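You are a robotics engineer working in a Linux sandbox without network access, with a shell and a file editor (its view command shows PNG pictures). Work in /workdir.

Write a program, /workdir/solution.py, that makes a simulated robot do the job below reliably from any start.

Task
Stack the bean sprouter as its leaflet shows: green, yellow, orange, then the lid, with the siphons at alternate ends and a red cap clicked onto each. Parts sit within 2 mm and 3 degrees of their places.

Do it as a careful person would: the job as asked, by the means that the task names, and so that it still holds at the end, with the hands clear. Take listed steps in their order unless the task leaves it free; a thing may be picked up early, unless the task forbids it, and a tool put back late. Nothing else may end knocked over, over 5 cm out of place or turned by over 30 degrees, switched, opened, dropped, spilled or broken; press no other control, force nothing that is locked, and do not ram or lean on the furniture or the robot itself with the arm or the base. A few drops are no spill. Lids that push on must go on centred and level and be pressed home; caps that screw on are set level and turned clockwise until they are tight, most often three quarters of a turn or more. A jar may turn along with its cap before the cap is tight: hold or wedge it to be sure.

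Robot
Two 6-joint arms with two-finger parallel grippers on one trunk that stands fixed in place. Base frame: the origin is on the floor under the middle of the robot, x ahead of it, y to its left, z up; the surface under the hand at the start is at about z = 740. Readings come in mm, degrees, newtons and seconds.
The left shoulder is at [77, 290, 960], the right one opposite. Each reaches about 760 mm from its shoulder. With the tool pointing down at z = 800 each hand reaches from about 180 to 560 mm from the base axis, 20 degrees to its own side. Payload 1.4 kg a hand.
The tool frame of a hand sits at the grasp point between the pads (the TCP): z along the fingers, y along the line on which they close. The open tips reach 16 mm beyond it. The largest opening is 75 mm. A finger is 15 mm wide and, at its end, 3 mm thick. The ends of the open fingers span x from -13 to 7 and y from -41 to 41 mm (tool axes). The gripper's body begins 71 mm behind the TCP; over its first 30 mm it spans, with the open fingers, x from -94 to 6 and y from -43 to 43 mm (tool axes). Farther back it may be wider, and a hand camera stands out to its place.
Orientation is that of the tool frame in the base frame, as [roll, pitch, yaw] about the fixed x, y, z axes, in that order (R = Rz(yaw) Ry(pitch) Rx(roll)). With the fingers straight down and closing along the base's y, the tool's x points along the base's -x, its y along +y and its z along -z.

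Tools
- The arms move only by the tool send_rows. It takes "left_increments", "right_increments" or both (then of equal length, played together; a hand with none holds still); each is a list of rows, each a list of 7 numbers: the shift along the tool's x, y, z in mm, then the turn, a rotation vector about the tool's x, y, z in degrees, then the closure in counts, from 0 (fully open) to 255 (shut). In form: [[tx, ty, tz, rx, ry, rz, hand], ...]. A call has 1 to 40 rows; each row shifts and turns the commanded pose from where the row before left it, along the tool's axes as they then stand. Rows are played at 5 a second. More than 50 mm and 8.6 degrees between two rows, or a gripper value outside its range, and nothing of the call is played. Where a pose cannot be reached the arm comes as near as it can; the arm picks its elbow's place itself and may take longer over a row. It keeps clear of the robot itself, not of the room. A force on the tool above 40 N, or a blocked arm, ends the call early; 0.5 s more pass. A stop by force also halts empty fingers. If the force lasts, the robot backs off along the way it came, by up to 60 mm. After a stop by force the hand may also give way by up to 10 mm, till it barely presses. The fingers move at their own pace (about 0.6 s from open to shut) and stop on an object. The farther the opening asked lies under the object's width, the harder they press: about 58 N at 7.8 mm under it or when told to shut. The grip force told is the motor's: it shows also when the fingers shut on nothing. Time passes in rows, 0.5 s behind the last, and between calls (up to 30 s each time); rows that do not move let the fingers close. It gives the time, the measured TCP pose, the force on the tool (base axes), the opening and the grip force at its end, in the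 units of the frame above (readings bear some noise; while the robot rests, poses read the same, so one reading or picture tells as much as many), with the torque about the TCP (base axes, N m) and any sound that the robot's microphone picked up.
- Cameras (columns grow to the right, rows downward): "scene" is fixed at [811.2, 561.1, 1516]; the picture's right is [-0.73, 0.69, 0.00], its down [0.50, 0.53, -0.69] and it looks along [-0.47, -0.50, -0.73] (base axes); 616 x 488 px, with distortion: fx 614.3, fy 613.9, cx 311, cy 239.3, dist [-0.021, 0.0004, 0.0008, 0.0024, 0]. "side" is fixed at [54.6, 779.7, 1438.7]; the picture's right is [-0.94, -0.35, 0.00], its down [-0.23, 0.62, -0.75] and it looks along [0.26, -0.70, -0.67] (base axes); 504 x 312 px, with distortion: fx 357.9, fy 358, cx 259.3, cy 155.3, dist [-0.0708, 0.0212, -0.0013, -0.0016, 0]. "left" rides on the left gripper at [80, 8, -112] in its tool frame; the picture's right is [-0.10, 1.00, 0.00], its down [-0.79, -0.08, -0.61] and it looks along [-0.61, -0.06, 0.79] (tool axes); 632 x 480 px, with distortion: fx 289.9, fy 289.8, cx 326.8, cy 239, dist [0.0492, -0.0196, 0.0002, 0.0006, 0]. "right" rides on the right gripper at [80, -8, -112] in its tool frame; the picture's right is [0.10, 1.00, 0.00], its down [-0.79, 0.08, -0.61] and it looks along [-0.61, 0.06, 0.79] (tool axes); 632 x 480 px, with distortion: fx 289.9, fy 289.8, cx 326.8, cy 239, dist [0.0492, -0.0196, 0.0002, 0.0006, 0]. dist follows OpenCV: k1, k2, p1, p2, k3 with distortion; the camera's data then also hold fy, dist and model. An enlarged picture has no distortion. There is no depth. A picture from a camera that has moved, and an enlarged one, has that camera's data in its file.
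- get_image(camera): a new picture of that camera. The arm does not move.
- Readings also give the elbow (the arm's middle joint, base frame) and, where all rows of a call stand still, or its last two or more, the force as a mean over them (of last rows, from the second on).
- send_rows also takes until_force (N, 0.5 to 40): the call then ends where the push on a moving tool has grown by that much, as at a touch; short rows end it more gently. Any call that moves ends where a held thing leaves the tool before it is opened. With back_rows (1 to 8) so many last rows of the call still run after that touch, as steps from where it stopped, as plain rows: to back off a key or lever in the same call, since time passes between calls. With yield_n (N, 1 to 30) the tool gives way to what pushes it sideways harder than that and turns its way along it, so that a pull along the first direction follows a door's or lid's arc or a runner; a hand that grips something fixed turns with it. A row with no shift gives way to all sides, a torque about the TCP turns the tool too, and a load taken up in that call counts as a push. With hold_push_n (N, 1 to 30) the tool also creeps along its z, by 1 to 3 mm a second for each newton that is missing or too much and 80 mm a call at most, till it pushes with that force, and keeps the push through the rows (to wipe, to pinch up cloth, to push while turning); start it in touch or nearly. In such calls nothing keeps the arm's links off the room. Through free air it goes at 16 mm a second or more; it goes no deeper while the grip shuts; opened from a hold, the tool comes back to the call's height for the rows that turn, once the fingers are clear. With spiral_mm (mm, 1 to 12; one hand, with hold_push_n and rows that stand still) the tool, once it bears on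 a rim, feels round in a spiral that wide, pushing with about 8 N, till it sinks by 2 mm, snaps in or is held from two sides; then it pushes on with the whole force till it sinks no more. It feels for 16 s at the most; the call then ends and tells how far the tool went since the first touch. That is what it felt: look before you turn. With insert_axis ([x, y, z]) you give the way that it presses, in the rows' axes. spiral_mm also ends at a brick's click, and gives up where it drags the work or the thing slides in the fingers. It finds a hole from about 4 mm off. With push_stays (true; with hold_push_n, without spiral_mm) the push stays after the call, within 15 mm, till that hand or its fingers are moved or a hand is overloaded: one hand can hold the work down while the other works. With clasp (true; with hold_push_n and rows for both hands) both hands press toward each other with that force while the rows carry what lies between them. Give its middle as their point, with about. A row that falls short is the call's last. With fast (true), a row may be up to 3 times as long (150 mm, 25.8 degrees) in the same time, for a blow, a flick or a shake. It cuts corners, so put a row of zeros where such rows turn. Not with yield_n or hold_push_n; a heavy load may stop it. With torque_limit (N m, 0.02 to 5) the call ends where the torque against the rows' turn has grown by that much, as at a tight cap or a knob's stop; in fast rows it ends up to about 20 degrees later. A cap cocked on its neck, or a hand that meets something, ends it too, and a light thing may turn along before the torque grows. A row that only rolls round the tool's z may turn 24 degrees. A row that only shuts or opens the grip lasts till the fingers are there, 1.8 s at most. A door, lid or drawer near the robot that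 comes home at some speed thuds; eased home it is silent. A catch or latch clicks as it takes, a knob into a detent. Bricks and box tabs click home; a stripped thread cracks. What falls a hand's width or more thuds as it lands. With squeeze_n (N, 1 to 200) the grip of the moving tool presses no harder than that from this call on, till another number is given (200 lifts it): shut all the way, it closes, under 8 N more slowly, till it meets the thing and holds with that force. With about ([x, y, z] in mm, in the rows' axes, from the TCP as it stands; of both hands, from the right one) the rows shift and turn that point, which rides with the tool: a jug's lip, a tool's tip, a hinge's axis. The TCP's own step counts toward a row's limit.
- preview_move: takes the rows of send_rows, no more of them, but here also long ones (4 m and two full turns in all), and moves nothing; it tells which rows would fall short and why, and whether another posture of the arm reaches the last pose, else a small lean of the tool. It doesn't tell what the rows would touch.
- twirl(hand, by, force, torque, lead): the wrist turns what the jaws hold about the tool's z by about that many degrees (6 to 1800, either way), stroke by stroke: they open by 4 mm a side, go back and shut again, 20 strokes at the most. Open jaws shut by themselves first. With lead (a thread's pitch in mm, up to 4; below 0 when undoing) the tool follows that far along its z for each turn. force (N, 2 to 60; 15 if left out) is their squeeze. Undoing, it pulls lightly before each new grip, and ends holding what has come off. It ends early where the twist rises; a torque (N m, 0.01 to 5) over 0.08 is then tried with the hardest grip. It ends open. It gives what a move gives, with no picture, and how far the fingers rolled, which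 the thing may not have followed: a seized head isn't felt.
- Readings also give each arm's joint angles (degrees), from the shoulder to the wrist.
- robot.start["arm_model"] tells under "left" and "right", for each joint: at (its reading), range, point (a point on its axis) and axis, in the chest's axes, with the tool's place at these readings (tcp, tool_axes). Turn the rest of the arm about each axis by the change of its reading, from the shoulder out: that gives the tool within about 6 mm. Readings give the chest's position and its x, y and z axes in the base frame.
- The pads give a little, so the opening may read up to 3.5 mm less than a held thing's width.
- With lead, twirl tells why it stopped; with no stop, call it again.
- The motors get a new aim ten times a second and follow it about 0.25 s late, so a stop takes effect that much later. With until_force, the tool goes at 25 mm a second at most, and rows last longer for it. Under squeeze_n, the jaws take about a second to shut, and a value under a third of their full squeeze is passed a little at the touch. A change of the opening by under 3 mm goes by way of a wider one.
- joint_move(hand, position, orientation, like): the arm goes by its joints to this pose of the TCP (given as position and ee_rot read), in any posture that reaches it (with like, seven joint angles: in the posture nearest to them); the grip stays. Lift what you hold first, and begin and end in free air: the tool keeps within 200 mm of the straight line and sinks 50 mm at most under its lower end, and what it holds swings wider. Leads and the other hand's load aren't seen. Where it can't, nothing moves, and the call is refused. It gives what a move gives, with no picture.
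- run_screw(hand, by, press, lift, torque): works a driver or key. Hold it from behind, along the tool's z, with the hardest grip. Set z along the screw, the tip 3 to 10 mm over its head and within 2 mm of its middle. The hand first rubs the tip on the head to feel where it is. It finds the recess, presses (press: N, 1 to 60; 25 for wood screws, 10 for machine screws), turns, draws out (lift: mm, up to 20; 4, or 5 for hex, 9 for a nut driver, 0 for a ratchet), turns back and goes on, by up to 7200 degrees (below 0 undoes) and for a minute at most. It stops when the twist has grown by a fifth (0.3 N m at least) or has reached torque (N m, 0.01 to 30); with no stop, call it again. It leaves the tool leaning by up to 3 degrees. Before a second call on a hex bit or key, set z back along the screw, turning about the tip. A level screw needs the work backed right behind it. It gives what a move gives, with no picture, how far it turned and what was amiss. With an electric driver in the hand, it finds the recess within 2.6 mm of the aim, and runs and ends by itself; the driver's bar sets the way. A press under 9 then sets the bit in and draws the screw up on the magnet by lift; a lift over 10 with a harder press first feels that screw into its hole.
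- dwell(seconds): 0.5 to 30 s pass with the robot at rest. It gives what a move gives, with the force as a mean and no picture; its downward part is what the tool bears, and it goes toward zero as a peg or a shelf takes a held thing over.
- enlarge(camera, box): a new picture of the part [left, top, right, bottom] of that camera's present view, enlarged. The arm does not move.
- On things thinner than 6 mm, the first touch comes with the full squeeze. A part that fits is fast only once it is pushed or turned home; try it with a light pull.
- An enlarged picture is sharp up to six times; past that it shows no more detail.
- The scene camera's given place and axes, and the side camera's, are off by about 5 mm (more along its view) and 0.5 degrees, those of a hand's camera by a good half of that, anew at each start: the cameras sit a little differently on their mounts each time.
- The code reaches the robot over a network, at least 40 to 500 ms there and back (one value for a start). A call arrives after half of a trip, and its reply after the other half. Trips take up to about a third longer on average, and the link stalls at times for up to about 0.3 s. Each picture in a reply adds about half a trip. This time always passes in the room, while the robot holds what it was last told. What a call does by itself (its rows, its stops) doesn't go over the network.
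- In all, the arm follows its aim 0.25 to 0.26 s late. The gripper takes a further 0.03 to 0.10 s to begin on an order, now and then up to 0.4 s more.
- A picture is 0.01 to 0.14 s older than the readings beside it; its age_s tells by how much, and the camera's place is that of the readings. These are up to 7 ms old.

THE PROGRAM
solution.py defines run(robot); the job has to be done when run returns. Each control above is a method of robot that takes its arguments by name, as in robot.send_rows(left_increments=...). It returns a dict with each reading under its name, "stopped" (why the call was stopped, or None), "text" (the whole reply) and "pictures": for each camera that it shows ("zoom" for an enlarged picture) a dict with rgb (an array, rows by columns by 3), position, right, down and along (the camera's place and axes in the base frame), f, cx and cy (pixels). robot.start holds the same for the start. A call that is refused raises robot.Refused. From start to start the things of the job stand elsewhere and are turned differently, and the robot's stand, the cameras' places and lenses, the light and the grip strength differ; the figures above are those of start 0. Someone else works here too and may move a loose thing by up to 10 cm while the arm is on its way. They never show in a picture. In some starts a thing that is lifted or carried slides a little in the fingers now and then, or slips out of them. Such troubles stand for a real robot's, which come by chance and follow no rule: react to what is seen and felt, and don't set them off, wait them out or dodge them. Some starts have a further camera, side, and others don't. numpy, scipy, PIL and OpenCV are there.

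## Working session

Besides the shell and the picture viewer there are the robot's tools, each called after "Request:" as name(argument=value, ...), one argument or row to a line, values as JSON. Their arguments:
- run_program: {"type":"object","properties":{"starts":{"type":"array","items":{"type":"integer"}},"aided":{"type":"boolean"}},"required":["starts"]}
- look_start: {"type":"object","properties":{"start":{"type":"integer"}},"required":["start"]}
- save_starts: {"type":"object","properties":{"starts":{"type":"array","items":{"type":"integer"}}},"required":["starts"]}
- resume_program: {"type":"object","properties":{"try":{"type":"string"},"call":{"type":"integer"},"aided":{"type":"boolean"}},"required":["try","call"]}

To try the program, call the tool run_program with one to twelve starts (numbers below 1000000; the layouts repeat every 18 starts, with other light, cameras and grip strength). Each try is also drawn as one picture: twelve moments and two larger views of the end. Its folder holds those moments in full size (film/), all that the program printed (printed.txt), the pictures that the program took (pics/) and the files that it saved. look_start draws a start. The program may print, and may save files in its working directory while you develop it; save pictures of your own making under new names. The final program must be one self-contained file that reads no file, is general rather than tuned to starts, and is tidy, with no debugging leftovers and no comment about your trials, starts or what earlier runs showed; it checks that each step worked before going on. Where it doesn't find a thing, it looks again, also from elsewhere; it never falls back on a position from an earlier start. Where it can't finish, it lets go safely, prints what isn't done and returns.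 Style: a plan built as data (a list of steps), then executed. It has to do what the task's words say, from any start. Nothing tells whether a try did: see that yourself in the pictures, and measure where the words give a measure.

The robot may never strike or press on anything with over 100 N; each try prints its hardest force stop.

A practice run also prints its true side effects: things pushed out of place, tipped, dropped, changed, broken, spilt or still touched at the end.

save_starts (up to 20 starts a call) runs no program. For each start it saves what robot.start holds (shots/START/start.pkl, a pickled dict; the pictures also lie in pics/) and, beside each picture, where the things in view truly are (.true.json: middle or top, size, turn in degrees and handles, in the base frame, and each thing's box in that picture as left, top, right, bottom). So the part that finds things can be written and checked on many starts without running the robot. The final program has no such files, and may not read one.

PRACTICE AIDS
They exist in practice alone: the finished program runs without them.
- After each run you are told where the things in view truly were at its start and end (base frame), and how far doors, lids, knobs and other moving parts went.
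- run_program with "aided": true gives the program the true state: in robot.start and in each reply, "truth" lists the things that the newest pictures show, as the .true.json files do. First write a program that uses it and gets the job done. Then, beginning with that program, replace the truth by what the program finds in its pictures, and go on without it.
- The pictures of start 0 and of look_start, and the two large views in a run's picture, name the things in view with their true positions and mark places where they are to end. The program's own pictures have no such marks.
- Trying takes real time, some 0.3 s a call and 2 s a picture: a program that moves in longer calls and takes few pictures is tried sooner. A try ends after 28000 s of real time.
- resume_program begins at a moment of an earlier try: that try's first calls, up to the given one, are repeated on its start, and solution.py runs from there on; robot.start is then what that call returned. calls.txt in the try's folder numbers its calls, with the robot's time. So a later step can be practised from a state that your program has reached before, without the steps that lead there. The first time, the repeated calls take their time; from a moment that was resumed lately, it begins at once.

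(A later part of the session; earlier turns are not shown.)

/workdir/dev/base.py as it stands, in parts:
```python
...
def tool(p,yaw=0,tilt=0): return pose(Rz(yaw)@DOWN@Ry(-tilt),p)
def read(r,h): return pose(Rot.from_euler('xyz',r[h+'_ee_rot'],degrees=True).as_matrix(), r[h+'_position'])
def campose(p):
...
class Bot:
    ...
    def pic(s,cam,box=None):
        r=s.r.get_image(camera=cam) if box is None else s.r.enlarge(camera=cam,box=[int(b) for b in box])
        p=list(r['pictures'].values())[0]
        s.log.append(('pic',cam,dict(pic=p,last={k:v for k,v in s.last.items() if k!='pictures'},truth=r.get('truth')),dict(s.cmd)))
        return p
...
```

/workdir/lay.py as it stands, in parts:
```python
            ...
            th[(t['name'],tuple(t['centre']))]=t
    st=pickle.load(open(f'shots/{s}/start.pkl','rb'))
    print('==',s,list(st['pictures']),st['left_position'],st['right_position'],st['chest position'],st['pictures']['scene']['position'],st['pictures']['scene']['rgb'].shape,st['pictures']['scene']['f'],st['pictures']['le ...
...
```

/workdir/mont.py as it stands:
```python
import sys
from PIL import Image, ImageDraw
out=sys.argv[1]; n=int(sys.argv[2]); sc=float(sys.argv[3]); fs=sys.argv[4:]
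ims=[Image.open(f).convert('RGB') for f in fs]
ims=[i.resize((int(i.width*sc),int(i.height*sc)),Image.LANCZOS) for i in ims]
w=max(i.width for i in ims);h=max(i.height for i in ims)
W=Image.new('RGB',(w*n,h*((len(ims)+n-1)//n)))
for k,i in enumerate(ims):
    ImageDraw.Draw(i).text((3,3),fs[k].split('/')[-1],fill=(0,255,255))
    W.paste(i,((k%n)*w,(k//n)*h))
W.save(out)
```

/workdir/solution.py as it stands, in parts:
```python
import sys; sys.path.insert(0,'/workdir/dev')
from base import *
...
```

View /workdir/pics/a.png

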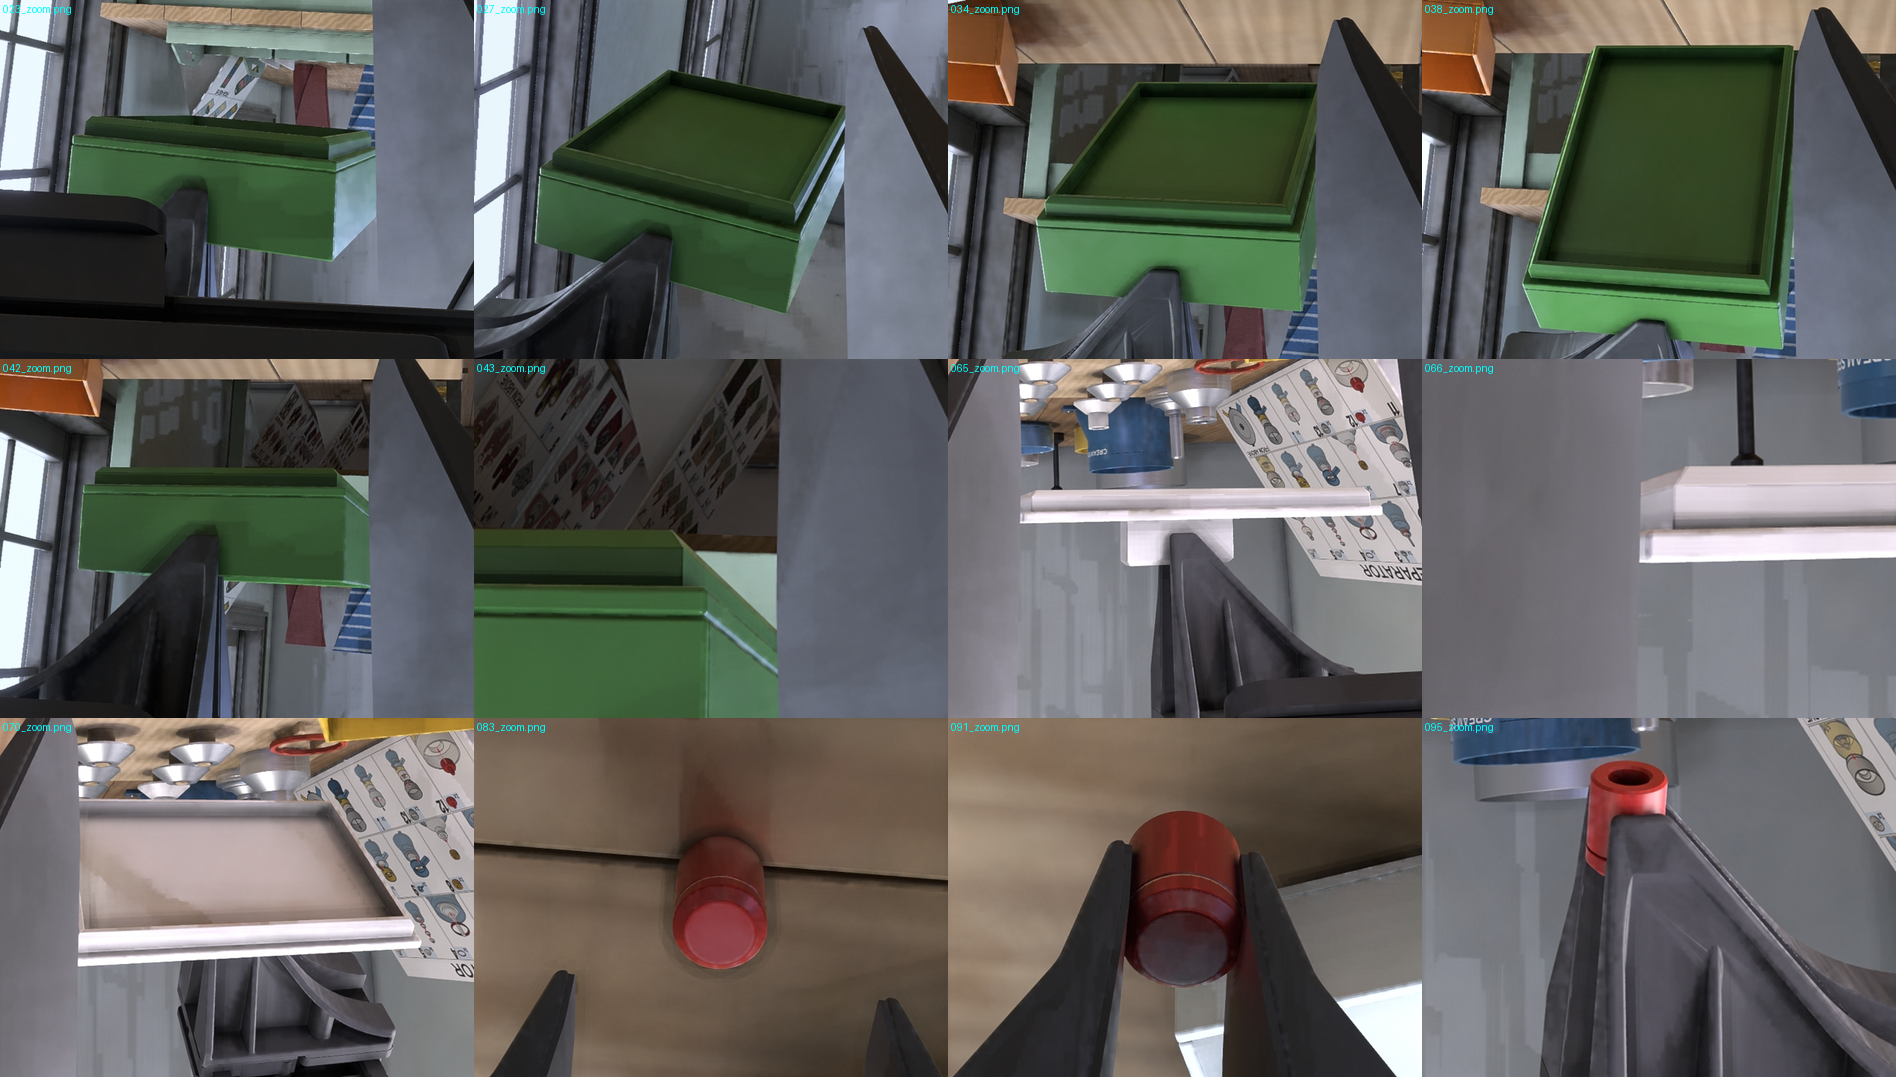

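```bash
cd /workdir; python3 mont.py pics/a.png 3 1 runs/005_start6/pics/{008_left,016_left,051_right,058_right,082_right,090_right}.png
```

```text
(no output)
```

View /workdir/pics/a.png

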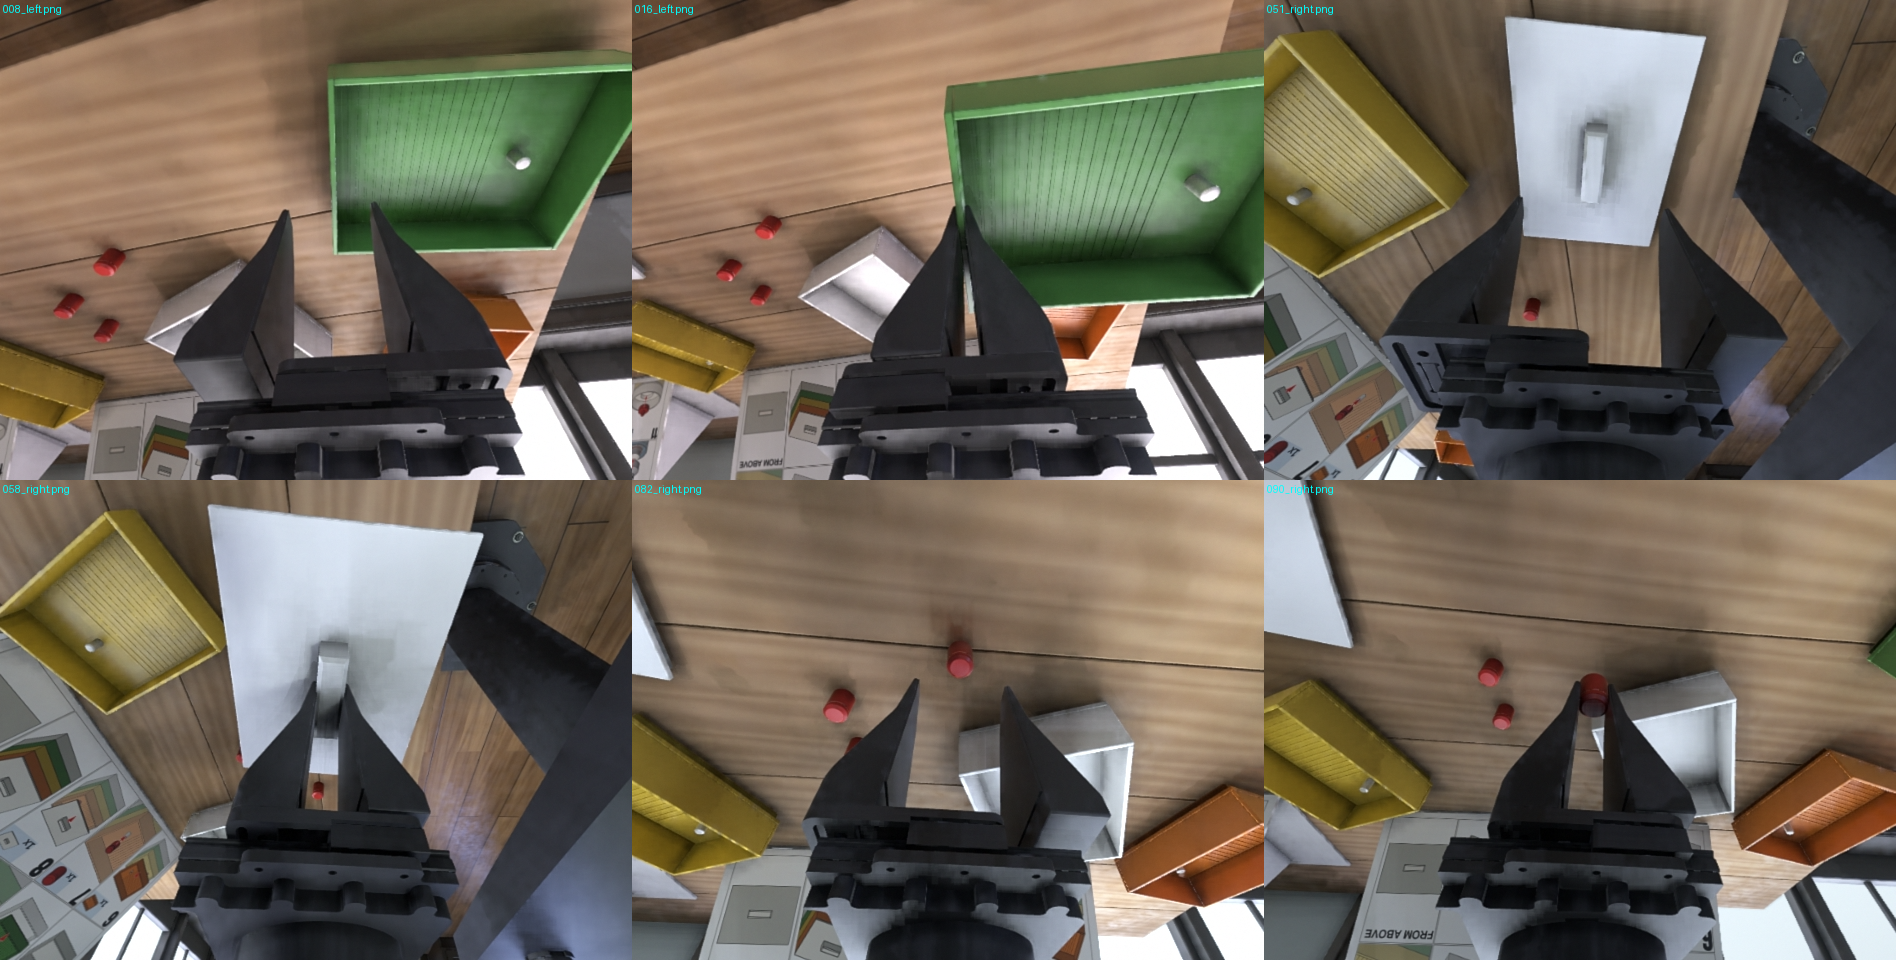

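```bash
cd /workdir; cat > dev/col.py <<'E'
import sys; sys.path.insert(0,'/workdir/dev')
from base import *
import cv2, json
tiles=[]
for s in range(18):
    st=pickle.load(open(f'shots/{s}/start.pkl','rb'))
    for c in ('scene','left','right'):
        im=cv2.GaussianBlur(st['pictures'][c]['rgb'].astype(np.float32),(0,0),0.8)
        px=im.reshape(-1,3); px=px[px.max(1)>30]
        a=np.log((px[:,0]+4)/(px[:,1]+4)); b=np.log((px[:,1]+4)/(px[:,2]+4))
        t=np.full((200,200,3),255,np.uint8)
        for g in np.arange(-1,2.1,.5):
            t[:,int((g+1)*66)]=200 if g else 120; t[min(199,int((g+.5)*66)) if g>=-.5 else 0,:]=200 if g else 120
        t[np.clip((b+.5)*66,0,199).astype(int),np.clip((a+1)*66,0,199).astype(int)]=px
        cv2.putText(t,f'{s}{c}',(100,12),0,.4,(0,0,0)); tiles.append(t)
M=np.vstack([np.hstack(tiles[i*9:i*9+9]) for i in range(6)])
cv2.imwrite('pics/a.png',M[...,::-1])
a=cv2.imread('runs/005_start6/pics/016_left.png')[70:150,295:395]
b=cv2.imread('runs/005_start6/pics/090_right.png')[180:260,300:400]
c=cv2.imread('runs/005_start6/pics/090_right.png')[180:260,400:500]
d=cv2.imread('runs/005_start6/pics/058_right.png')[10:90,60:160]
cv2.imwrite('pics/b.png',cv2.resize(np.hstack([a,b,c,d]),None,fx=4.5,fy=4.5,interpolation=cv2.INTER_NEAREST))
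E
python3 dev/col.py
```

```text
(no output)
```

View /workdir/pics/a.png

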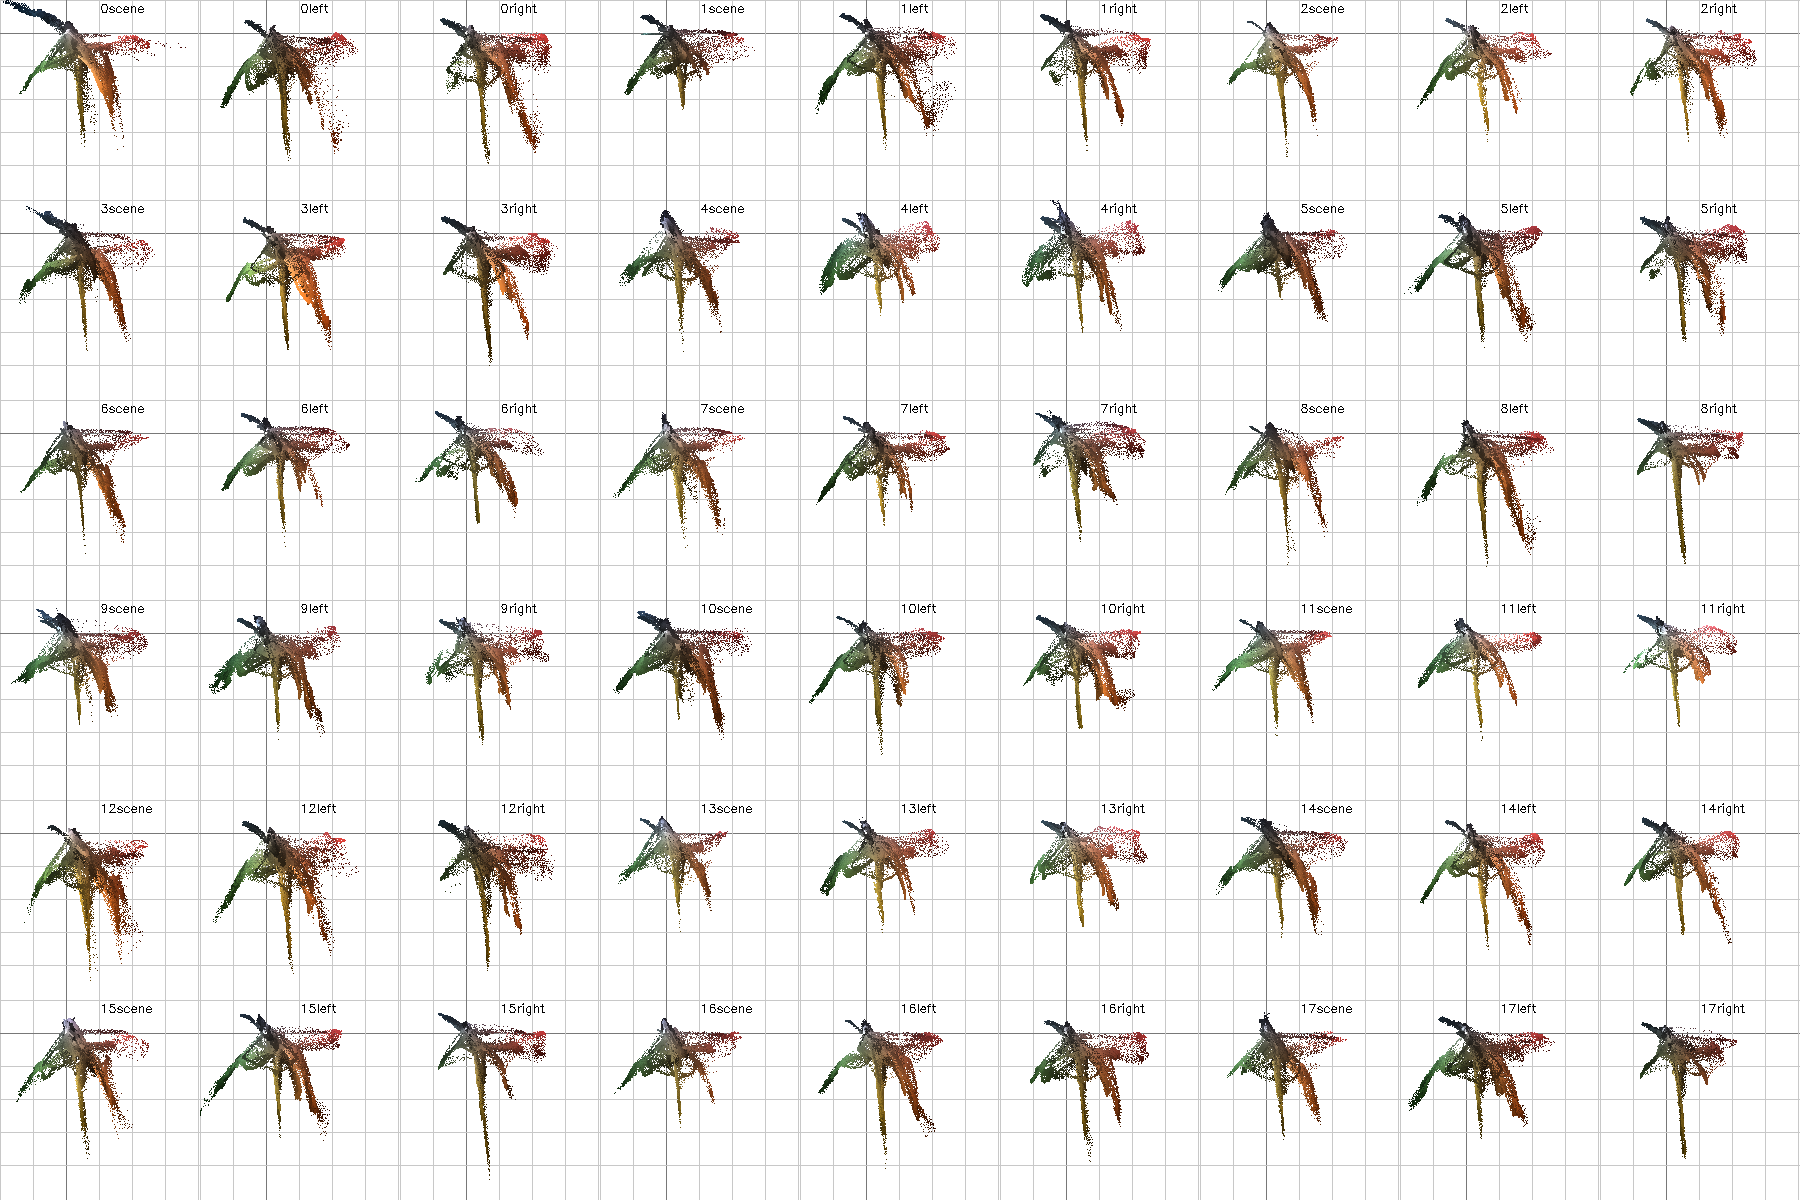

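View /workdir/pics/b.png

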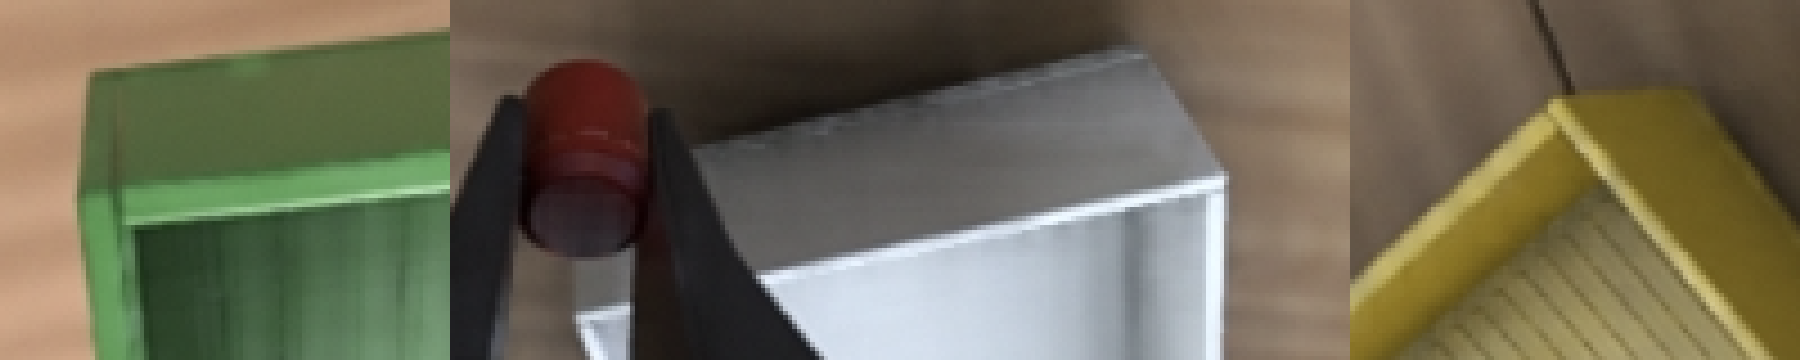

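```bash
mkdir -p /workdir/dev/src; cd /workdir; cat > dev/src/10_geometry.py <<'E'

# ---------------------------------------------------------------- geometry

def pose(R=np.eye(3), p=(0, 0, 0)):
    T = np.eye(4)
    T[:3, :3], T[:3, 3] = R, p
    return T


def shift(x=0.0, y=0.0, z=0.0):
    return pose(p=(x, y, z))


def rotation(vector):
    return cv2.Rodrigues(np.radians(np.asarray(vector, float)))[0]


def rotvec(T):
    return Rotation.from_matrix(T[:3, :3]).as_rotvec(degrees=True)


def turn(x=0.0, y=0.0, z=0.0):
    return pose(rotation((x, y, z)))


def inv(T):
    return pose(T[:3, :3].T, -T[:3, :3].T @ T[:3, 3])


def apply(T, points):
    return np.asarray(points, float) @ T[:3, :3].T + T[:3, 3]


def from_vector(v):
    return pose(rotation(v[3:]), v[:3])


def to_vector(T):
    return np.concatenate([T[:3, 3], rotvec(T)])


def level(x, y, z, yaw):
    return pose(rotation((0, 0, yaw)), (x, y, z))


def yaw_of(T):
    return math.degrees(math.atan2(T[1, 0], T[0, 0]))


def tilt_of(T):
    return math.degrees(math.acos(np.clip(T[2, 2], -1, 1)))


def wrap(angle, period=360.0):
    return (angle + period / 2) % period - period / 2


def unit(v):
    return v / (norm(v, axis=-1, keepdims=True) + 1e-12)


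def adjoint(T):
    """Carries a small motion (mm, degrees) from the frame T to its parent."""
    A = np.zeros((6, 6))
    A[:3, :3] = A[3:, 3:] = T[:3, :3]
    A[:3, 3:] = np.radians(np.cross(T[:3, 3], T[:3, :3].T).T)
    return A


def spread(*sigmas):
    return np.diag(np.square(np.array(sigmas, float)))


def between(A, B, s):
    return pose(A[:3, :3] @ rotation(s * rotvec(inv(A) @ B)), (1 - s) * A[:3, 3] + s * B[:3, 3])


def hand_pose(position, yaw=0.0, lean=0.0):
    """Fingers down; the camera faces along yaw and the tips lean that way."""
    return level(*position, yaw) @ turn(y=180 - lean)


def ramp(value, low, high):
    return np.clip((value - low) / (high - low), 0, 1)

E
cat > dev/src/00_head.py <<'E'
"""Stacks the bean sprouter: three trays with their siphon caps, then the lid.

Lengths are in mm and angles in degrees; poses are 4 x 4 matrices.  A part's
frame lies in the middle of its underside, with x toward the siphon.
"""
import itertools
import math
from collections import namedtuple

import cv2
import numpy as np
from numpy.linalg import norm
from scipy import ndimage
from scipy.spatial.transform import Rotation

HANDS = ("left", "right")
TRAYS = ("green", "yellow", "orange")
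BOXES = TRAYS + ("dish", "lid")

TABLE = 740.0
HALF = np.array([75.0, 55.0])
WALL = 3.0
FOOT = 8.0
TOP = {"green": 44.0, "yellow": 44.0, "orange": 44.0, "dish": 46.0, "lid": 11.0, "cap": 21.0}
SIPHON = np.array([45.0, 0.0, 26.0])
CAP_RADIUS = 8.0

E
cat > dev/src/20_vision.py <<'E'

# ------------------------------------------------------------------ vision

Fit = namedtuple("Fit", "pose information support seen")


class View:
    """A picture with its lens, the camera's pose and a mask of what is hidden."""

    def __init__(self, picture):
        self.rgb = picture["rgb"].astype(np.float32)
        self.size = np.array(self.rgb.shape[1::-1])
        self.focal = np.array([picture["f"], picture.get("fy", picture["f"])])
        self.centre = np.array([picture["cx"], picture["cy"]]) - 0.5
        self.dist = np.array(picture.get("dist", np.zeros(5)), float)
        u, _, vt = np.linalg.svd(np.array([picture[k] for k in ("right", "down", "along")]).T)
        self.pose = pose(u @ vt, picture["position"])
        self.hidden = np.zeros(self.rgb.shape[:2], np.uint8)
        self.tones = {}

    def pixels(self, local):
        xy = np.clip(local[..., :2] / np.maximum(local[..., 2:], 1.0), -20, 20)
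        x, y = xy[..., 0], xy[..., 1]
        k1, k2, p1, p2, k3 = self.dist
        r = np.minimum(x * x + y * y, 2.2)
        gain = 1 + r * (k1 + r * (k2 + r * k3))
        bent = np.stack([x * gain + 2 * p1 * x * y + p2 * (r + 2 * x * x),
                         y * gain + 2 * p2 * x * y + p1 * (r + 2 * y * y)], -1)
        return bent * self.focal + self.centre

    def project(self, points):
        return self.pixels(apply(inv(self.pose), points))

    def ray(self, pixel):
        flat = ((np.asarray(pixel, float) - self.centre) / self.focal).reshape(1, 1, 2)
        return self.pose[:3, :3] @ unit(np.append(cv2.undistortPoints(flat, np.eye(3), self.dist), 1))

    def on_plane(self, pixel, z):
        ray = self.ray(pixel)
        return self.pose[:3, 3] + ray * (z - self.pose[2, 3]) / min(ray[2], -0.02)

    def scale(self, point):
        """Pixels to the millimetre at a point."""
        return self.focal[0] / max(apply(inv(self.pose), point)[2], 40.0)

    def sample(self, image, pixels, outside=0.0):
        flat = pixels.reshape(-1, pixels.shape[-2], 2).astype(np.float32)
        values = cv2.remap(image, flat, None, cv2.INTER_LINEAR, borderValue=outside)
        return values.reshape(pixels.shape[:-1] + image.shape[2:])

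    def shows(self, pixels):
        return self.sample(self.hidden, pixels, 255) == 0

    def hide(self, points, margin=2.0):
        """Masks the convex hull of the points."""
        hull = cv2.convexHull(np.round(self.project(points)).astype(np.int32))
        cv2.fillConvexPoly(self.hidden, hull, 255)
        width = 2 * margin * self.scale(np.mean(points, 0))
        cv2.polylines(self.hidden, [hull], True, 255, int(np.clip(width, 1, 200)))

    def tone(self, kind):
        """A picture that is near 1 on a part's colour and near 0 on the table."""
        if kind not in self.tones:
            red, green, blue = np.log(cv2.GaussianBlur(self.rgb, (0, 0), 0.6) + 6).transpose(2, 0, 1)
            a, b = red - green, green - blue
            if kind == "green":
                tone = ramp(-a, -0.05, 0.3) * ramp(b, -0.05, 0.12)
            elif kind == "yellow":
                tone = ramp(b - a, 0.08, 0.5) * ramp(a, -0.15, 0.0) * ramp(a, 0.6, 0.4)
            elif kind == "orange":
                tone = ramp(a + 0.4 * b, 0.35, 0.95) * ramp(a, 0.25, 0.42) * ramp(a - b, 0.55, 0.3)
            elif kind == "cap":
                tone = ramp(a - b, 0.12, 0.55) * ramp(a, 0.2, 0.45)
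            else:
                tone = ramp(blue, 3.7, 5.3) * ramp(np.hypot(a, b), 0.45, 0.1)
            self.tones[kind] = tone.astype(np.float32)
        return self.tones[kind]


def corners(kind, grow=0.0):
    half = (np.full(2, CAP_RADIUS) if kind == "cap" else HALF) + grow
    return np.array(list(itertools.product((-half[0], half[0]), (-half[1], half[1]), (0, TOP[kind]))))


def box_edges(kind, eye, step=4.0):
    """Edge samples seen from the eye: points, tangents, outward ways, whether on the outline, weights."""
    top, bottom = TOP[kind], 0.0 if kind == "dish" else FOOT
    up = np.array([0.0, 0.0, 1.0])
    edges = []

    def add(middle, tangent, half, outward, outline, weight=1.0):
        count = max(int(2 * half / step), 2)
        points = middle + np.linspace(-half, half, count)[:, None] * tangent
        edges.append([points] + [np.repeat([v], count, 0) for v in (tangent, outward, outline, weight)])

    normals = np.array([[1.0, 0, 0], [0, 1, 0], [-1, 0, 0], [0, -1, 0]])
    facing = [eye @ n > HALF[i % 2] for i, n in enumerate(normals)]
    for i, n in enumerate(normals):
        along, out, half = normals[(i + 1) % 4], HALF[i % 2], HALF[(i + 1) % 2]
        slope = (eye @ n - out) / max(eye[2] - top, 1.0)
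        if facing[i]:
            add(n * out + up * bottom, along, half - 3, n - up, True, 1.0 if kind == "lid" else 0.5)
            if kind != "lid" and slope > 0.1:
                add(n * out + up * top, along, half - 3, n, False, 0.7)
        else:
            add(n * out + up * top, along, half - 3, n + up, True)
        if kind != "lid":
            add(n * (out - WALL) + up * top, along, half - 7, -n, False, 0.7)
            if facing[i] != facing[(i + 1) % 4]:
                add(n * out + along * half + up * (top + bottom) / 2, up, (top - bottom) / 2 - 3, n + along, True, 0.5)
    return [np.concatenate(column) for column in zip(*edges)]


def measure_edges(view, kind, pixels, normals, outline, reach):
    """For each sample: how far along its normal the picture's edge lies, and how clear it is."""
    fine = reach <= 4
    pitch = 0.5 if fine else max(1.0, reach / 20)
    pad = 4
    count = int(math.ceil(reach / pitch))
    steps = np.arange(-count - pad, count + pad + 1) * pitch
    tangents = normals[:, ::-1] * (1, -1)
    lines = pixels[:, None] + steps[None, :, None] * normals[:, None]
    strips = [lines + side * tangents[:, None] for side in (-1.5, 0, 1.5)]
    tone = np.mean([view.sample(view.tone(kind), s) for s in strips], 0)
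    free = ndimage.minimum_filter1d(view.shows(lines), 2 * pad + 1, axis=1)[:, pad:-pad]
    fall = ndimage.correlate1d(tone, np.r_[np.ones(pad), 0, -np.ones(pad)] / pad, axis=1)[:, pad:-pad]
    steps = steps[pad:-pad]
    if fine:
        colour = np.mean([view.sample(view.rgb, s) for s in strips], 0)
        slope = (colour[:, pad - 1:-pad - 1] - colour[:, pad + 1:-pad + 1]) / (colour.mean((1, 2), keepdims=True) + 20)
        score = np.where(outline[:, None], norm(slope, axis=2) * ramp(fall, 0.0, 0.12), 1.7 * slope.mean(2))
        low, high = 0.03, 0.12
    else:
        score, low, high = fall * outline[:, None], 0.05, 0.25
    best = np.argmax(score * free * (1 - 0.4 * (steps / reach) ** 2), 1)
    inner = np.clip(best, 1, len(steps) - 2)
    rows = np.arange(len(best))
    before, peak, after = (score[rows, inner + k] for k in (-1, 0, 1))
    offset = steps[inner] + pitch * np.clip(0.5 * (before - after) / np.minimum(before - 2 * peak + after, -1e-6), -1, 1)
    clarity = ramp(peak, low, high) * (best == inner) * free[rows, inner - 1] * free[rows, inner + 1]
    return offset, clarity, free[:, count]


def fit_pose(view, kind, guess, doubt, reach):
    """Fits a part's edges to the picture, from a guess with the covariance doubt, good to reach mm."""
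    camera = inv(view.pose)
    prior = np.linalg.inv(doubt + 1e-6 * np.eye(6))
    scale = view.scale(apply(guess, (0, 0, TOP[kind])))
    widest = float(np.clip(reach * scale, 5, 90))
    schedule = list(np.geomspace(widest, 5, 2 + int(math.log(widest / 5, 1.5)))) + [3, 2, 2]
    T = guess
    for width in schedule:
        local = camera @ T
        edges = cap_edges if kind == "cap" else box_edges
        points, tangents, outward, outline, weight = edges(kind, inv(local)[:3, 3])
        pixels = view.pixels(apply(local, points))
        flow = np.stack([view.pixels(apply(local, points + 0.1 * e)) - pixels for e in np.eye(3)], -1) * 10
        normals = unit(np.einsum("nij,nj->ni", flow, tangents))[:, ::-1] * (1, -1)
        normals *= np.sign(np.einsum("ni,nij,nj->n", normals, flow, outward))[:, None]
        offset, clarity, free = measure_edges(view, kind, pixels, normals, outline, width)
        push = np.einsum("ni,nij->nj", normals, flow)
        J = np.hstack([push, np.radians(np.cross(points, push))])
        drift = to_vector(inv(guess) @ T)
        noise = max(1.2, width / 2.5)
        step = np.zeros(6)
        for tolerance in (0.8, 0.5, 0.3, 0.25, 0.2):
            miss = offset - J @ step
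            w = weight * clarity / (1 + (miss / (tolerance * width)) ** 2) / noise ** 2
            information = J.T @ (w[:, None] * J)
            step = np.linalg.solve(information + prior, J.T @ (w * offset) - prior @ drift)
        T = T @ from_vector(step)
    hit = (np.abs(offset - J @ step) < max(0.8, 0.35 * scale ** 0.75)) & (clarity > 0.2)
    view.debug = (pixels, normals, offset, hit, free, points, outline, offset - J @ step, push)  # DEV
    counted = np.where(outline, 1.0, 0.4)
    return Fit(T, information, (counted * hit)[free].sum() / max(counted[free].sum(), 1.0), free.mean())

E
cat > dev/build.py <<'E'
import glob,sys
def build(dev=True):
    out=''
    for f in sorted(glob.glob('/workdir/dev/src/*.py')):
        if not dev and 'dev' in f.split('/')[-1]: continue
        out+=''.join(l for l in open(f) if dev or '# DEV' not in l)
    return out.rstrip()+'\n'
if __name__=='__main__':
    open('/workdir/dev/S.py','w').write(build())
    if len(sys.argv)>1: open('/workdir/solution.py','w').write(build(sys.argv[1]=='dev'))
E
cat > dev/t1.py <<'E'
import sys; sys.path.insert(0,'/workdir/dev')
import pickle
from S import *
import base
np.set_printoptions(precision=1,suppress=True,linewidth=200)
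def draw(v,k=1):
    im=cv2.resize(v.rgb.astype(np.uint8),None,fx=k,fy=k,interpolation=cv2.INTER_CUBIC)
    px,n,o,hit,free=v.debug[:5]
    for p,h,f in zip(px,hit,free):
        if f: cv2.circle(im,tuple(((p+.5)*k-.5).round().astype(int)),1,(0,255,255) if h else (255,0,255),-1)
    return im
L=pickle.load(open('runs/004_start6/log.pkl','rb'))
ims=[];E=np.eye(4); out=[]
for i,e in enumerate(L):
    if e[0]!='pic': continue
    v=View(e[2]['pic']); R=base.read(e[2]['last'],'left'); M=inv(R)@v.pose
    for s in (-1,1): v.hide(apply(R,[[6,s*37,17],[6,s*42,17],[6,s*68,-60],[6,s*37,-70],[-60,s*37,-60],[-6,s*37,17]]),3)
    t=[x for x in e[2]['truth'] if 'green' in x['name']][0]
    G=level(*t['centre'][:2],740,t['yaw'])
    A=adjoint(inv(G)@v.pose); C=A@spread(8,8,8,3,3,3)@A.T
    f=fit_pose(v,'green',G,C,25)
    true=G@inv(f.pose)@R
    q=np.array(e[2]['last']['left_joint angles'])[[0,1,3,4,5,6]]
    sd=np.sqrt(np.diag(np.linalg.inv(f.information+np.linalg.inv(C))))
    print(i,R[:3,3],q.round(0),'err',true[:3,3]-R[:3,3],rotvec(true@inv(R)),'sup %.2f %.2f'%(f.support,f.seen))
    ims.append(draw(v)); out.append((q,R,true,f))
cv2.imwrite('pics/a.png',np.vstack([np.hstack([ims[k] for k in r]) for r in ((0,45,51),(58,68,73))])[...,::-1])
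E
python3 dev/build.py; time python3 dev/t1.py
```

```text
2 [430.5 300.1 860.5] [ 0. 36. 85. 59. 90.  0.] err [ 0.6 -1.5 -4.1] [-0.6 -2.2  3.7] sup 1.00 0.62
6 [433.4 300.5 860.1] [-0. 36. 84. 59. 90.  0.] err [ 0.8 -1.8 -4.2] [-0.6 -2.2  3.6] sup 1.00 0.62
8 [436.4 300.1 860.7] [ 0. 37. 84. 60. 90.  0.] err [ 1.1 -1.4 -4.1] [-0.6 -2.1  3.7] sup 0.99 0.60
10 [438.6 300.1 860.4] [ 0. 37. 83. 60. 90.  0.] err [ 1.3 -1.  -4.7] [-0.7 -2.1  3.6] sup 1.00 0.59
12 [439.8 299.6 861.1] [ 0. 37. 82. 60. 90.  0.] err [ 0.9 -0.8 -4.5] [-0.7 -2.2  3.7] sup 1.00 0.58
14 [444.1 299.7 860.1] [ 0. 38. 81. 61. 90.  0.] err [ 1.  -0.7 -4.5] [-0.7 -2.2  3.7] sup 1.00 0.57
16 [452.  300.  860.5] [ 0. 40. 78. 62. 90.  0.] err [ 1.2 -0.5 -4.5] [-0.9 -2.   3.6] sup 0.99 0.53
18 [450.1 299.8 859.5] [ 0. 40. 78. 62. 90.  0.] err [ 1.2 -0.7 -4.9] [-0.9 -2.   3.6] sup 1.00 0.55
20 [447. 300. 859.] [ 0. 40. 79. 62. 90.  0.] err [ 0.9 -0.9 -5.2] [-0.7 -2.   3.6] sup 1.00 0.57
22 [445.1 300.1 859.3] [ 0. 39. 80. 62. 90.  0.] err [ 0.8 -1.3 -5.2] [-0.6 -1.9  3.6] sup 1.00 0.57
24 [442.6 300.  859.5] [ 0. 39. 80. 61. 90.  0.] err [ 0.7 -1.2 -5. ] [-0.7 -2.   3.6] sup 1.00 0.58
26 [438.8 300.1 859.4] [ 0. 38. 82. 61. 90.  0.] err [ 0.5 -1.3 -4.8] [-0.7 -2.1  3.6] sup 1.00 0.60
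28 [430.4 299.7 859.2] [ 0. 36. 85. 59. 90.  0.] err [ 0.7 -1.4 -4.8] [-0.6 -2.1  3.7] sup 0.99 0.62
30 [420.2 299.8 858.7] [ 0. 34. 89. 58. 90.  0.] err [ 0.5 -1.4 -4.9] [-0.5 -2.1  3.7] sup 0.98 0.63
32 [431.4 300.  860. ] [ 0. 36. 85. 59. 90.  0.] err [ 1.1 -1.5 -4.5] [-0.6 -2.1  3.6] sup 0.99 0.61
34 [432.6 301.4 860.1] [-0. 36. 85. 59. 90.  0.] err [ 1.  -2.8 -4.6] [-0.6 -2.1  3.4] sup 0.99 0.62
36 [432.5 303.8 859.9] [-0. 36. 85. 59. 90. -0.] err [ 1.  -2.9 -4.2] [-0.6 -2.2  3.4] sup 0.99 0.62
38 [431.4 304.7 859.6] [-1. 36. 85. 59. 90. -0.] err [ 1.1 -2.7 -4.8] [-0.8 -2.1  3.3] sup 0.99 0.62
40 [431.7 307.4 859.8] [-1. 36. 85. 59. 90. -1.] err [ 0.7 -2.5 -4.4] [-0.7 -2.2  3.4] sup 1.00 0.62
42 [432.1 311.5 860.1] [-2. 36. 85. 59. 90. -1.] err [ 0.9 -2.7 -4.7] [-0.6 -2.2  3.4] sup 0.99 0.62
44 [432.6 319.4 860.2] [-3. 36. 85. 59. 90. -2.] err [ 0.7 -2.6 -4.3] [-0.6 -2.2  3.4] sup 0.98 0.62
46 [432.7 317.8 860. ] [-2. 36. 85. 59. 90. -2.] err [ 0.8 -1.  -4.7] [-0.6 -2.2  3.6] sup 0.98 0.62
48 [432.  316.3 859.5] [-2. 36. 85. 59. 90. -2.] err [ 0.7 -0.3 -4.7] [-0.6 -2.2  3.7] sup 1.00 0.62
50 [431.6 314.5 859.3] [-2. 36. 85. 59. 90. -2.] err [ 0.8 -0.6 -4.6] [-0.6 -2.2  3.7] sup 0.98 0.62
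52 [431.  311.8 859.4] [-2. 36. 85. 59. 90. -2.] err [ 0.8 -0.5 -5.1] [-0.6 -2.   3.7] sup 1.00 0.62
54 [431.5 308.5 859.4] [-1. 36. 85. 59. 90. -1.] err [ 0.8 -0.5 -4.8] [-0.6 -2.1  3.7] sup 0.99 0.62
56 [431.9 301.  859.5] [-0. 36. 85. 59. 90. -0.] err [ 0.8 -0.8 -4.8] [-0.6 -2.1  3.7] sup 0.99 0.62
58 [431.5 289.8 859.2] [ 2. 36. 85. 59. 90.  1.] err [ 0.7 -0.9 -4.8] [-0.7 -2.1  3.6] sup 0.99 0.62
60 [431.4 299.8 859. ] [ 0. 36. 85. 59. 90.  0.] err [ 0.6 -2.8 -4.6] [-0.7 -2.1  3.4] sup 0.98 0.62
62 [431.  299.2 860.6] [ 0. 36. 85. 59. 90.  0.] err [ 0.7 -2.5 -4.9] [-0.6 -2.1  3.5] sup 0.98 0.62
64 [431.  299.6 862. ] [ 0. 36. 85. 60. 90.  0.] err [ 0.9 -2.8 -5. ] [-0.7 -2.   3.4] sup 1.00 0.62
66 [431.8 300.1 864.8] [ 0. 36. 84. 60. 90.  0.] err [ 0.9 -2.6 -5. ] [-0.7 -2.   3.4] sup 1.00 0.62
68 [431.4 299.8 866.1] [ 0. 36. 84. 61. 90.  0.] err [ 0.9 -2.5 -5. ] [-0.7 -2.1  3.5] sup 1.00 0.62
70 [432.6 299.7 869.7] [ 0. 35. 83. 61. 90.  0.] err [ 0.4 -2.  -4.8] [-0.9 -2.2  3.4] sup 0.98 0.62
72 [431.2 299.9 877.6] [ 0. 35. 82. 63. 90.  0.] err [ 0.5 -2.3 -5.1] [-0.9 -2.2  3.4] sup 0.99 0.62
74 [431.3 299.5 877.2] [ 0. 35. 82. 63. 90.  0.] err [ 1.  -2.  -4.4] [-0.8 -2.1  3.5] sup 1.00 0.62
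76 [432.  299.7 876.4] [ 0. 35. 83. 63. 90.  0.] err [ 1.  -1.9 -4.3] [-0.8 -2.2  3.5] sup 0.99 0.62
78 [431.7 299.6 874.9] [ 0. 35. 83. 62. 90.  0.] err [ 0.9 -2.  -4.5] [-0.6 -2.1  3.5] sup 0.99 0.62
80 [432.3 299.7 872.8] [ 0. 35. 83. 62. 90.  0.] err [ 1.1 -2.6 -4.4] [-0.6 -2.1  3.5] sup 1.00 0.62
82 [431.6 300.1 869.6] [ 0. 35. 84. 61. 90.  0.] err [ 0.7 -2.5 -4.2] [-0.8 -2.3  3.4] sup 1.00 0.62
84 [432.  299.5 862.3] [ 0. 36. 84. 60. 90.  0.] err [ 0.7 -1.7 -4.2] [-0.8 -2.3  3.5] sup 1.00 0.62
86 [432.3 299.4 851.8] [ 0. 36. 86. 58. 90.  0.] err [ 0.5 -2.  -4.1] [-0.7 -2.4  3.5] sup 0.99 0.60
88 [432.  299.4 858.8] [ 0. 36. 85. 59. 90.  0.] err [ 0.7 -1.8 -5.2] [-0.8 -2.2  3.5] sup 0.97 0.62
90 [425.2 273.9 860.3] [  7.  34.  88.  58.  90. -23.] err [-0.3 -1.3 -5.2] [-1.3 -1.2  3.5] sup 0.93 0.65
92 [406.1 256.1 860.3] [ 12.  28.  97.  55.  90. -47.] err [-2.2 -0.5 -4.8] [-1.5 -1.   3.4] sup 0.93 0.67
94 [381.6 249.5 858.9] [ 16.  20. 110.  51.  90. -73.] err [-3.7 -0.2 -3.9] [-1.1 -1.3  3.6] sup 0.95 0.63
96 [408.1 254.4 859.4] [ 13.  28.  98.  54.  90. -48.] err [-1.9 -2.3 -4.2] [-1.7 -1.   3. ] sup 0.95 0.64
98 [426.9 273.4 860.7] [  7.  34.  88.  58.  90. -24.] err [-0.4 -3.3 -4.7] [-1.2 -1.3  3.1] sup 0.94 0.64
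100 [432.7 298.1 861.6] [ 0. 36. 85. 59. 90. -0.] err [ 0.8 -2.5 -4.3] [-0.8 -2.2  3.4] sup 0.98 0.61
102 [424.9 323.  860. ] [-6. 34. 88. 58. 90. 23.] err [ 2.6 -0.5 -4.2] [-0.7 -2.3  3.4] sup 0.99 0.67
104 [406.2 342.5 859.8] [-12.  28.  97.  55.  90.  47.] err [ 3.7  1.2 -3.7] [-0.2 -2.3  3.5] sup 0.99 0.63
106 [381.8 349.1 859.5] [-16.  20. 110.  51.  90.  73.] err [ 3.8  3.6 -2.6] [-0.1 -2.4  3.4] sup 0.97 0.59
108 [407.8 342.2 859.8] [-12.  28.  98.  54.  90.  48.] err [ 4.   2.7 -3. ] [-0.4 -2.4  3.8] sup 1.00 0.62
110 [424.7 324.5 860.8] [-7. 33. 89. 58. 90. 24.] err [ 2.6  0.7 -3.8] [-0.7 -2.3  3.7] sup 1.00 0.66
112 [432.1 299.3 860.7] [ 0. 36. 85. 59. 90.  0.] err [ 0.9 -1.1 -4.3] [-0.7 -2.2  3.7] sup 0.99 0.62
114 [431.2 299.9 859. ] [ 0. 31. 92. 52. 90.  0.] err [ 1.  -1.7 -3.8] [-1.  -2.1  3.5] sup 1.00 0.60
116 [431.5 299.4 859.5] [ 0. 27. 98. 46. 90.  0.] err [ 1.3 -1.1 -3.1] [-1.3 -2.   3.5] sup 0.98 0.57
118 [431.1 299.5 859.5] [  0.  19. 111.  31.  90.   0.] err [ 1.  -1.1 -0.9] [-1.9 -2.4  3. ] sup 0.96 0.51
120 [431.4 299.6 859.4] [  0.  12. 122.  16.  90.   0.] err [2.7 0.9 1.1] [-3.5 -1.9  2.9] sup 0.73 0.40
122 [432.2 299.2 861. ] [  0.  18. 111.  30.  90.   0.] err [ 1.5 -4.9 -0.3] [-0.5 -3.   2.6] sup 0.66 0.50
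124 [432.5 299.6 860.8] [ 0. 27. 98. 45. 90.  0.] err [ 1.4 -2.  -2.4] [-1.3 -2.1  3.2] sup 0.98 0.57
126 [432.4 299.6 860.7] [ 0. 31. 92. 52. 90.  0.] err [ 1.3 -2.2 -3.4] [-0.9 -2.1  3.5] sup 1.00 0.59
128 [432.4 299.3 860.6] [ 0. 36. 85. 59. 90.  0.] err [ 1.  -1.9 -4.3] [-0.7 -2.1  3.6] sup 0.99 0.62
130 [432.  298.9 860.8] [ 0. 41. 78. 67. 90.  0.] err [ 1.3 -1.7 -5. ] [-0.6 -2.4  3.6] sup 1.00 0.61
132 [432.1 298.8 861.2] [ 0. 46. 70. 74. 90.  0.] err [ 1.2 -1.3 -6.6] [-0.4 -2.4  3.8] sup 0.98 0.62
134 [431.6 298.8 859.1] [ 0. 41. 78. 66. 90.  0.] err [ 1.  -1.3 -6.1] [-0.5 -2.2  3.7] sup 1.00 0.61
136 [432.2 298.8 859.2] [ 0. 36. 84. 60. 90.  0.] err [ 0.6 -1.2 -5. ] [-0.8 -2.1  3.6] sup 0.98 0.62
138 [431.9 299.2 898.4] [ 0. 34. 79. 67. 90.  0.] err [ 1.3 -1.3 -4.7] [-0.8 -2.   3.6] sup 0.99 0.62
140 [431.3 298.3 947.4] [ 0. 33. 69. 78. 90.  0.] err [ 2.4 -0.4 -5.2] [-1.  -1.8  3.6] sup 1.00 0.62
142 [432.3 297.1 989.3] [ 0. 34. 58. 88. 90.  0.] err [ 3.2  0.1 -4.7] [-1.2 -1.6  3.5] sup 0.99 0.61
144 [431.3 298.7 949.5] [ 0. 33. 68. 79. 90.  0.] err [ 2.  -1.1 -5.1] [-1.2 -1.7  3.3] sup 1.00 0.62
146 [430.2 297.8 901.2] [ 0. 34. 79. 68. 90.  0.] err [ 1.  -1.2 -4.4] [-0.9 -2.1  3.5] sup 0.99 0.62
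148 [431.4 298.6 861.2] [ 0. 36. 85. 59. 90.  0.] err [ 0.8 -2.6 -4.1] [-0.8 -2.2  3.4] sup 0.98 0.62
150 [431.8 299.4 831.2] [ 0. 38. 88. 54. 90.  0.] err [ 1.5 -3.7 -3.8] [-0.7 -2.4  2.9] sup 0.87 0.86
152 [333.1 298.4 920.2] [  0.  11. 106.  63.  90.   0.] err [1.8 0.6 0.6] [-1.3 -1.5  2.7] sup 0.79 0.85
154 [432.1 178.4 922.5] [16. 38. 68. 75. 90. 16.] err [ 0.6 -5.4 -4.6] [-0.9 -2.   3.1] sup 0.82 1.00
156 [432.2 418.8 920.8] [-16.  37.  68.  74.  90. -16.] err [ 1.7 -0.1 -4. ] [-0.1 -2.5  3.1] sup 0.98 1.00
158 [490.3 297.5 918.8] [ 0. 51. 46. 83. 90.  0.] err [ 2.9 -2.8 -5.5] [-1.  -1.7  2.8] sup 1.00 0.56
real	0m1.761s
user	0m1.730s
sys	0m0.217s
```

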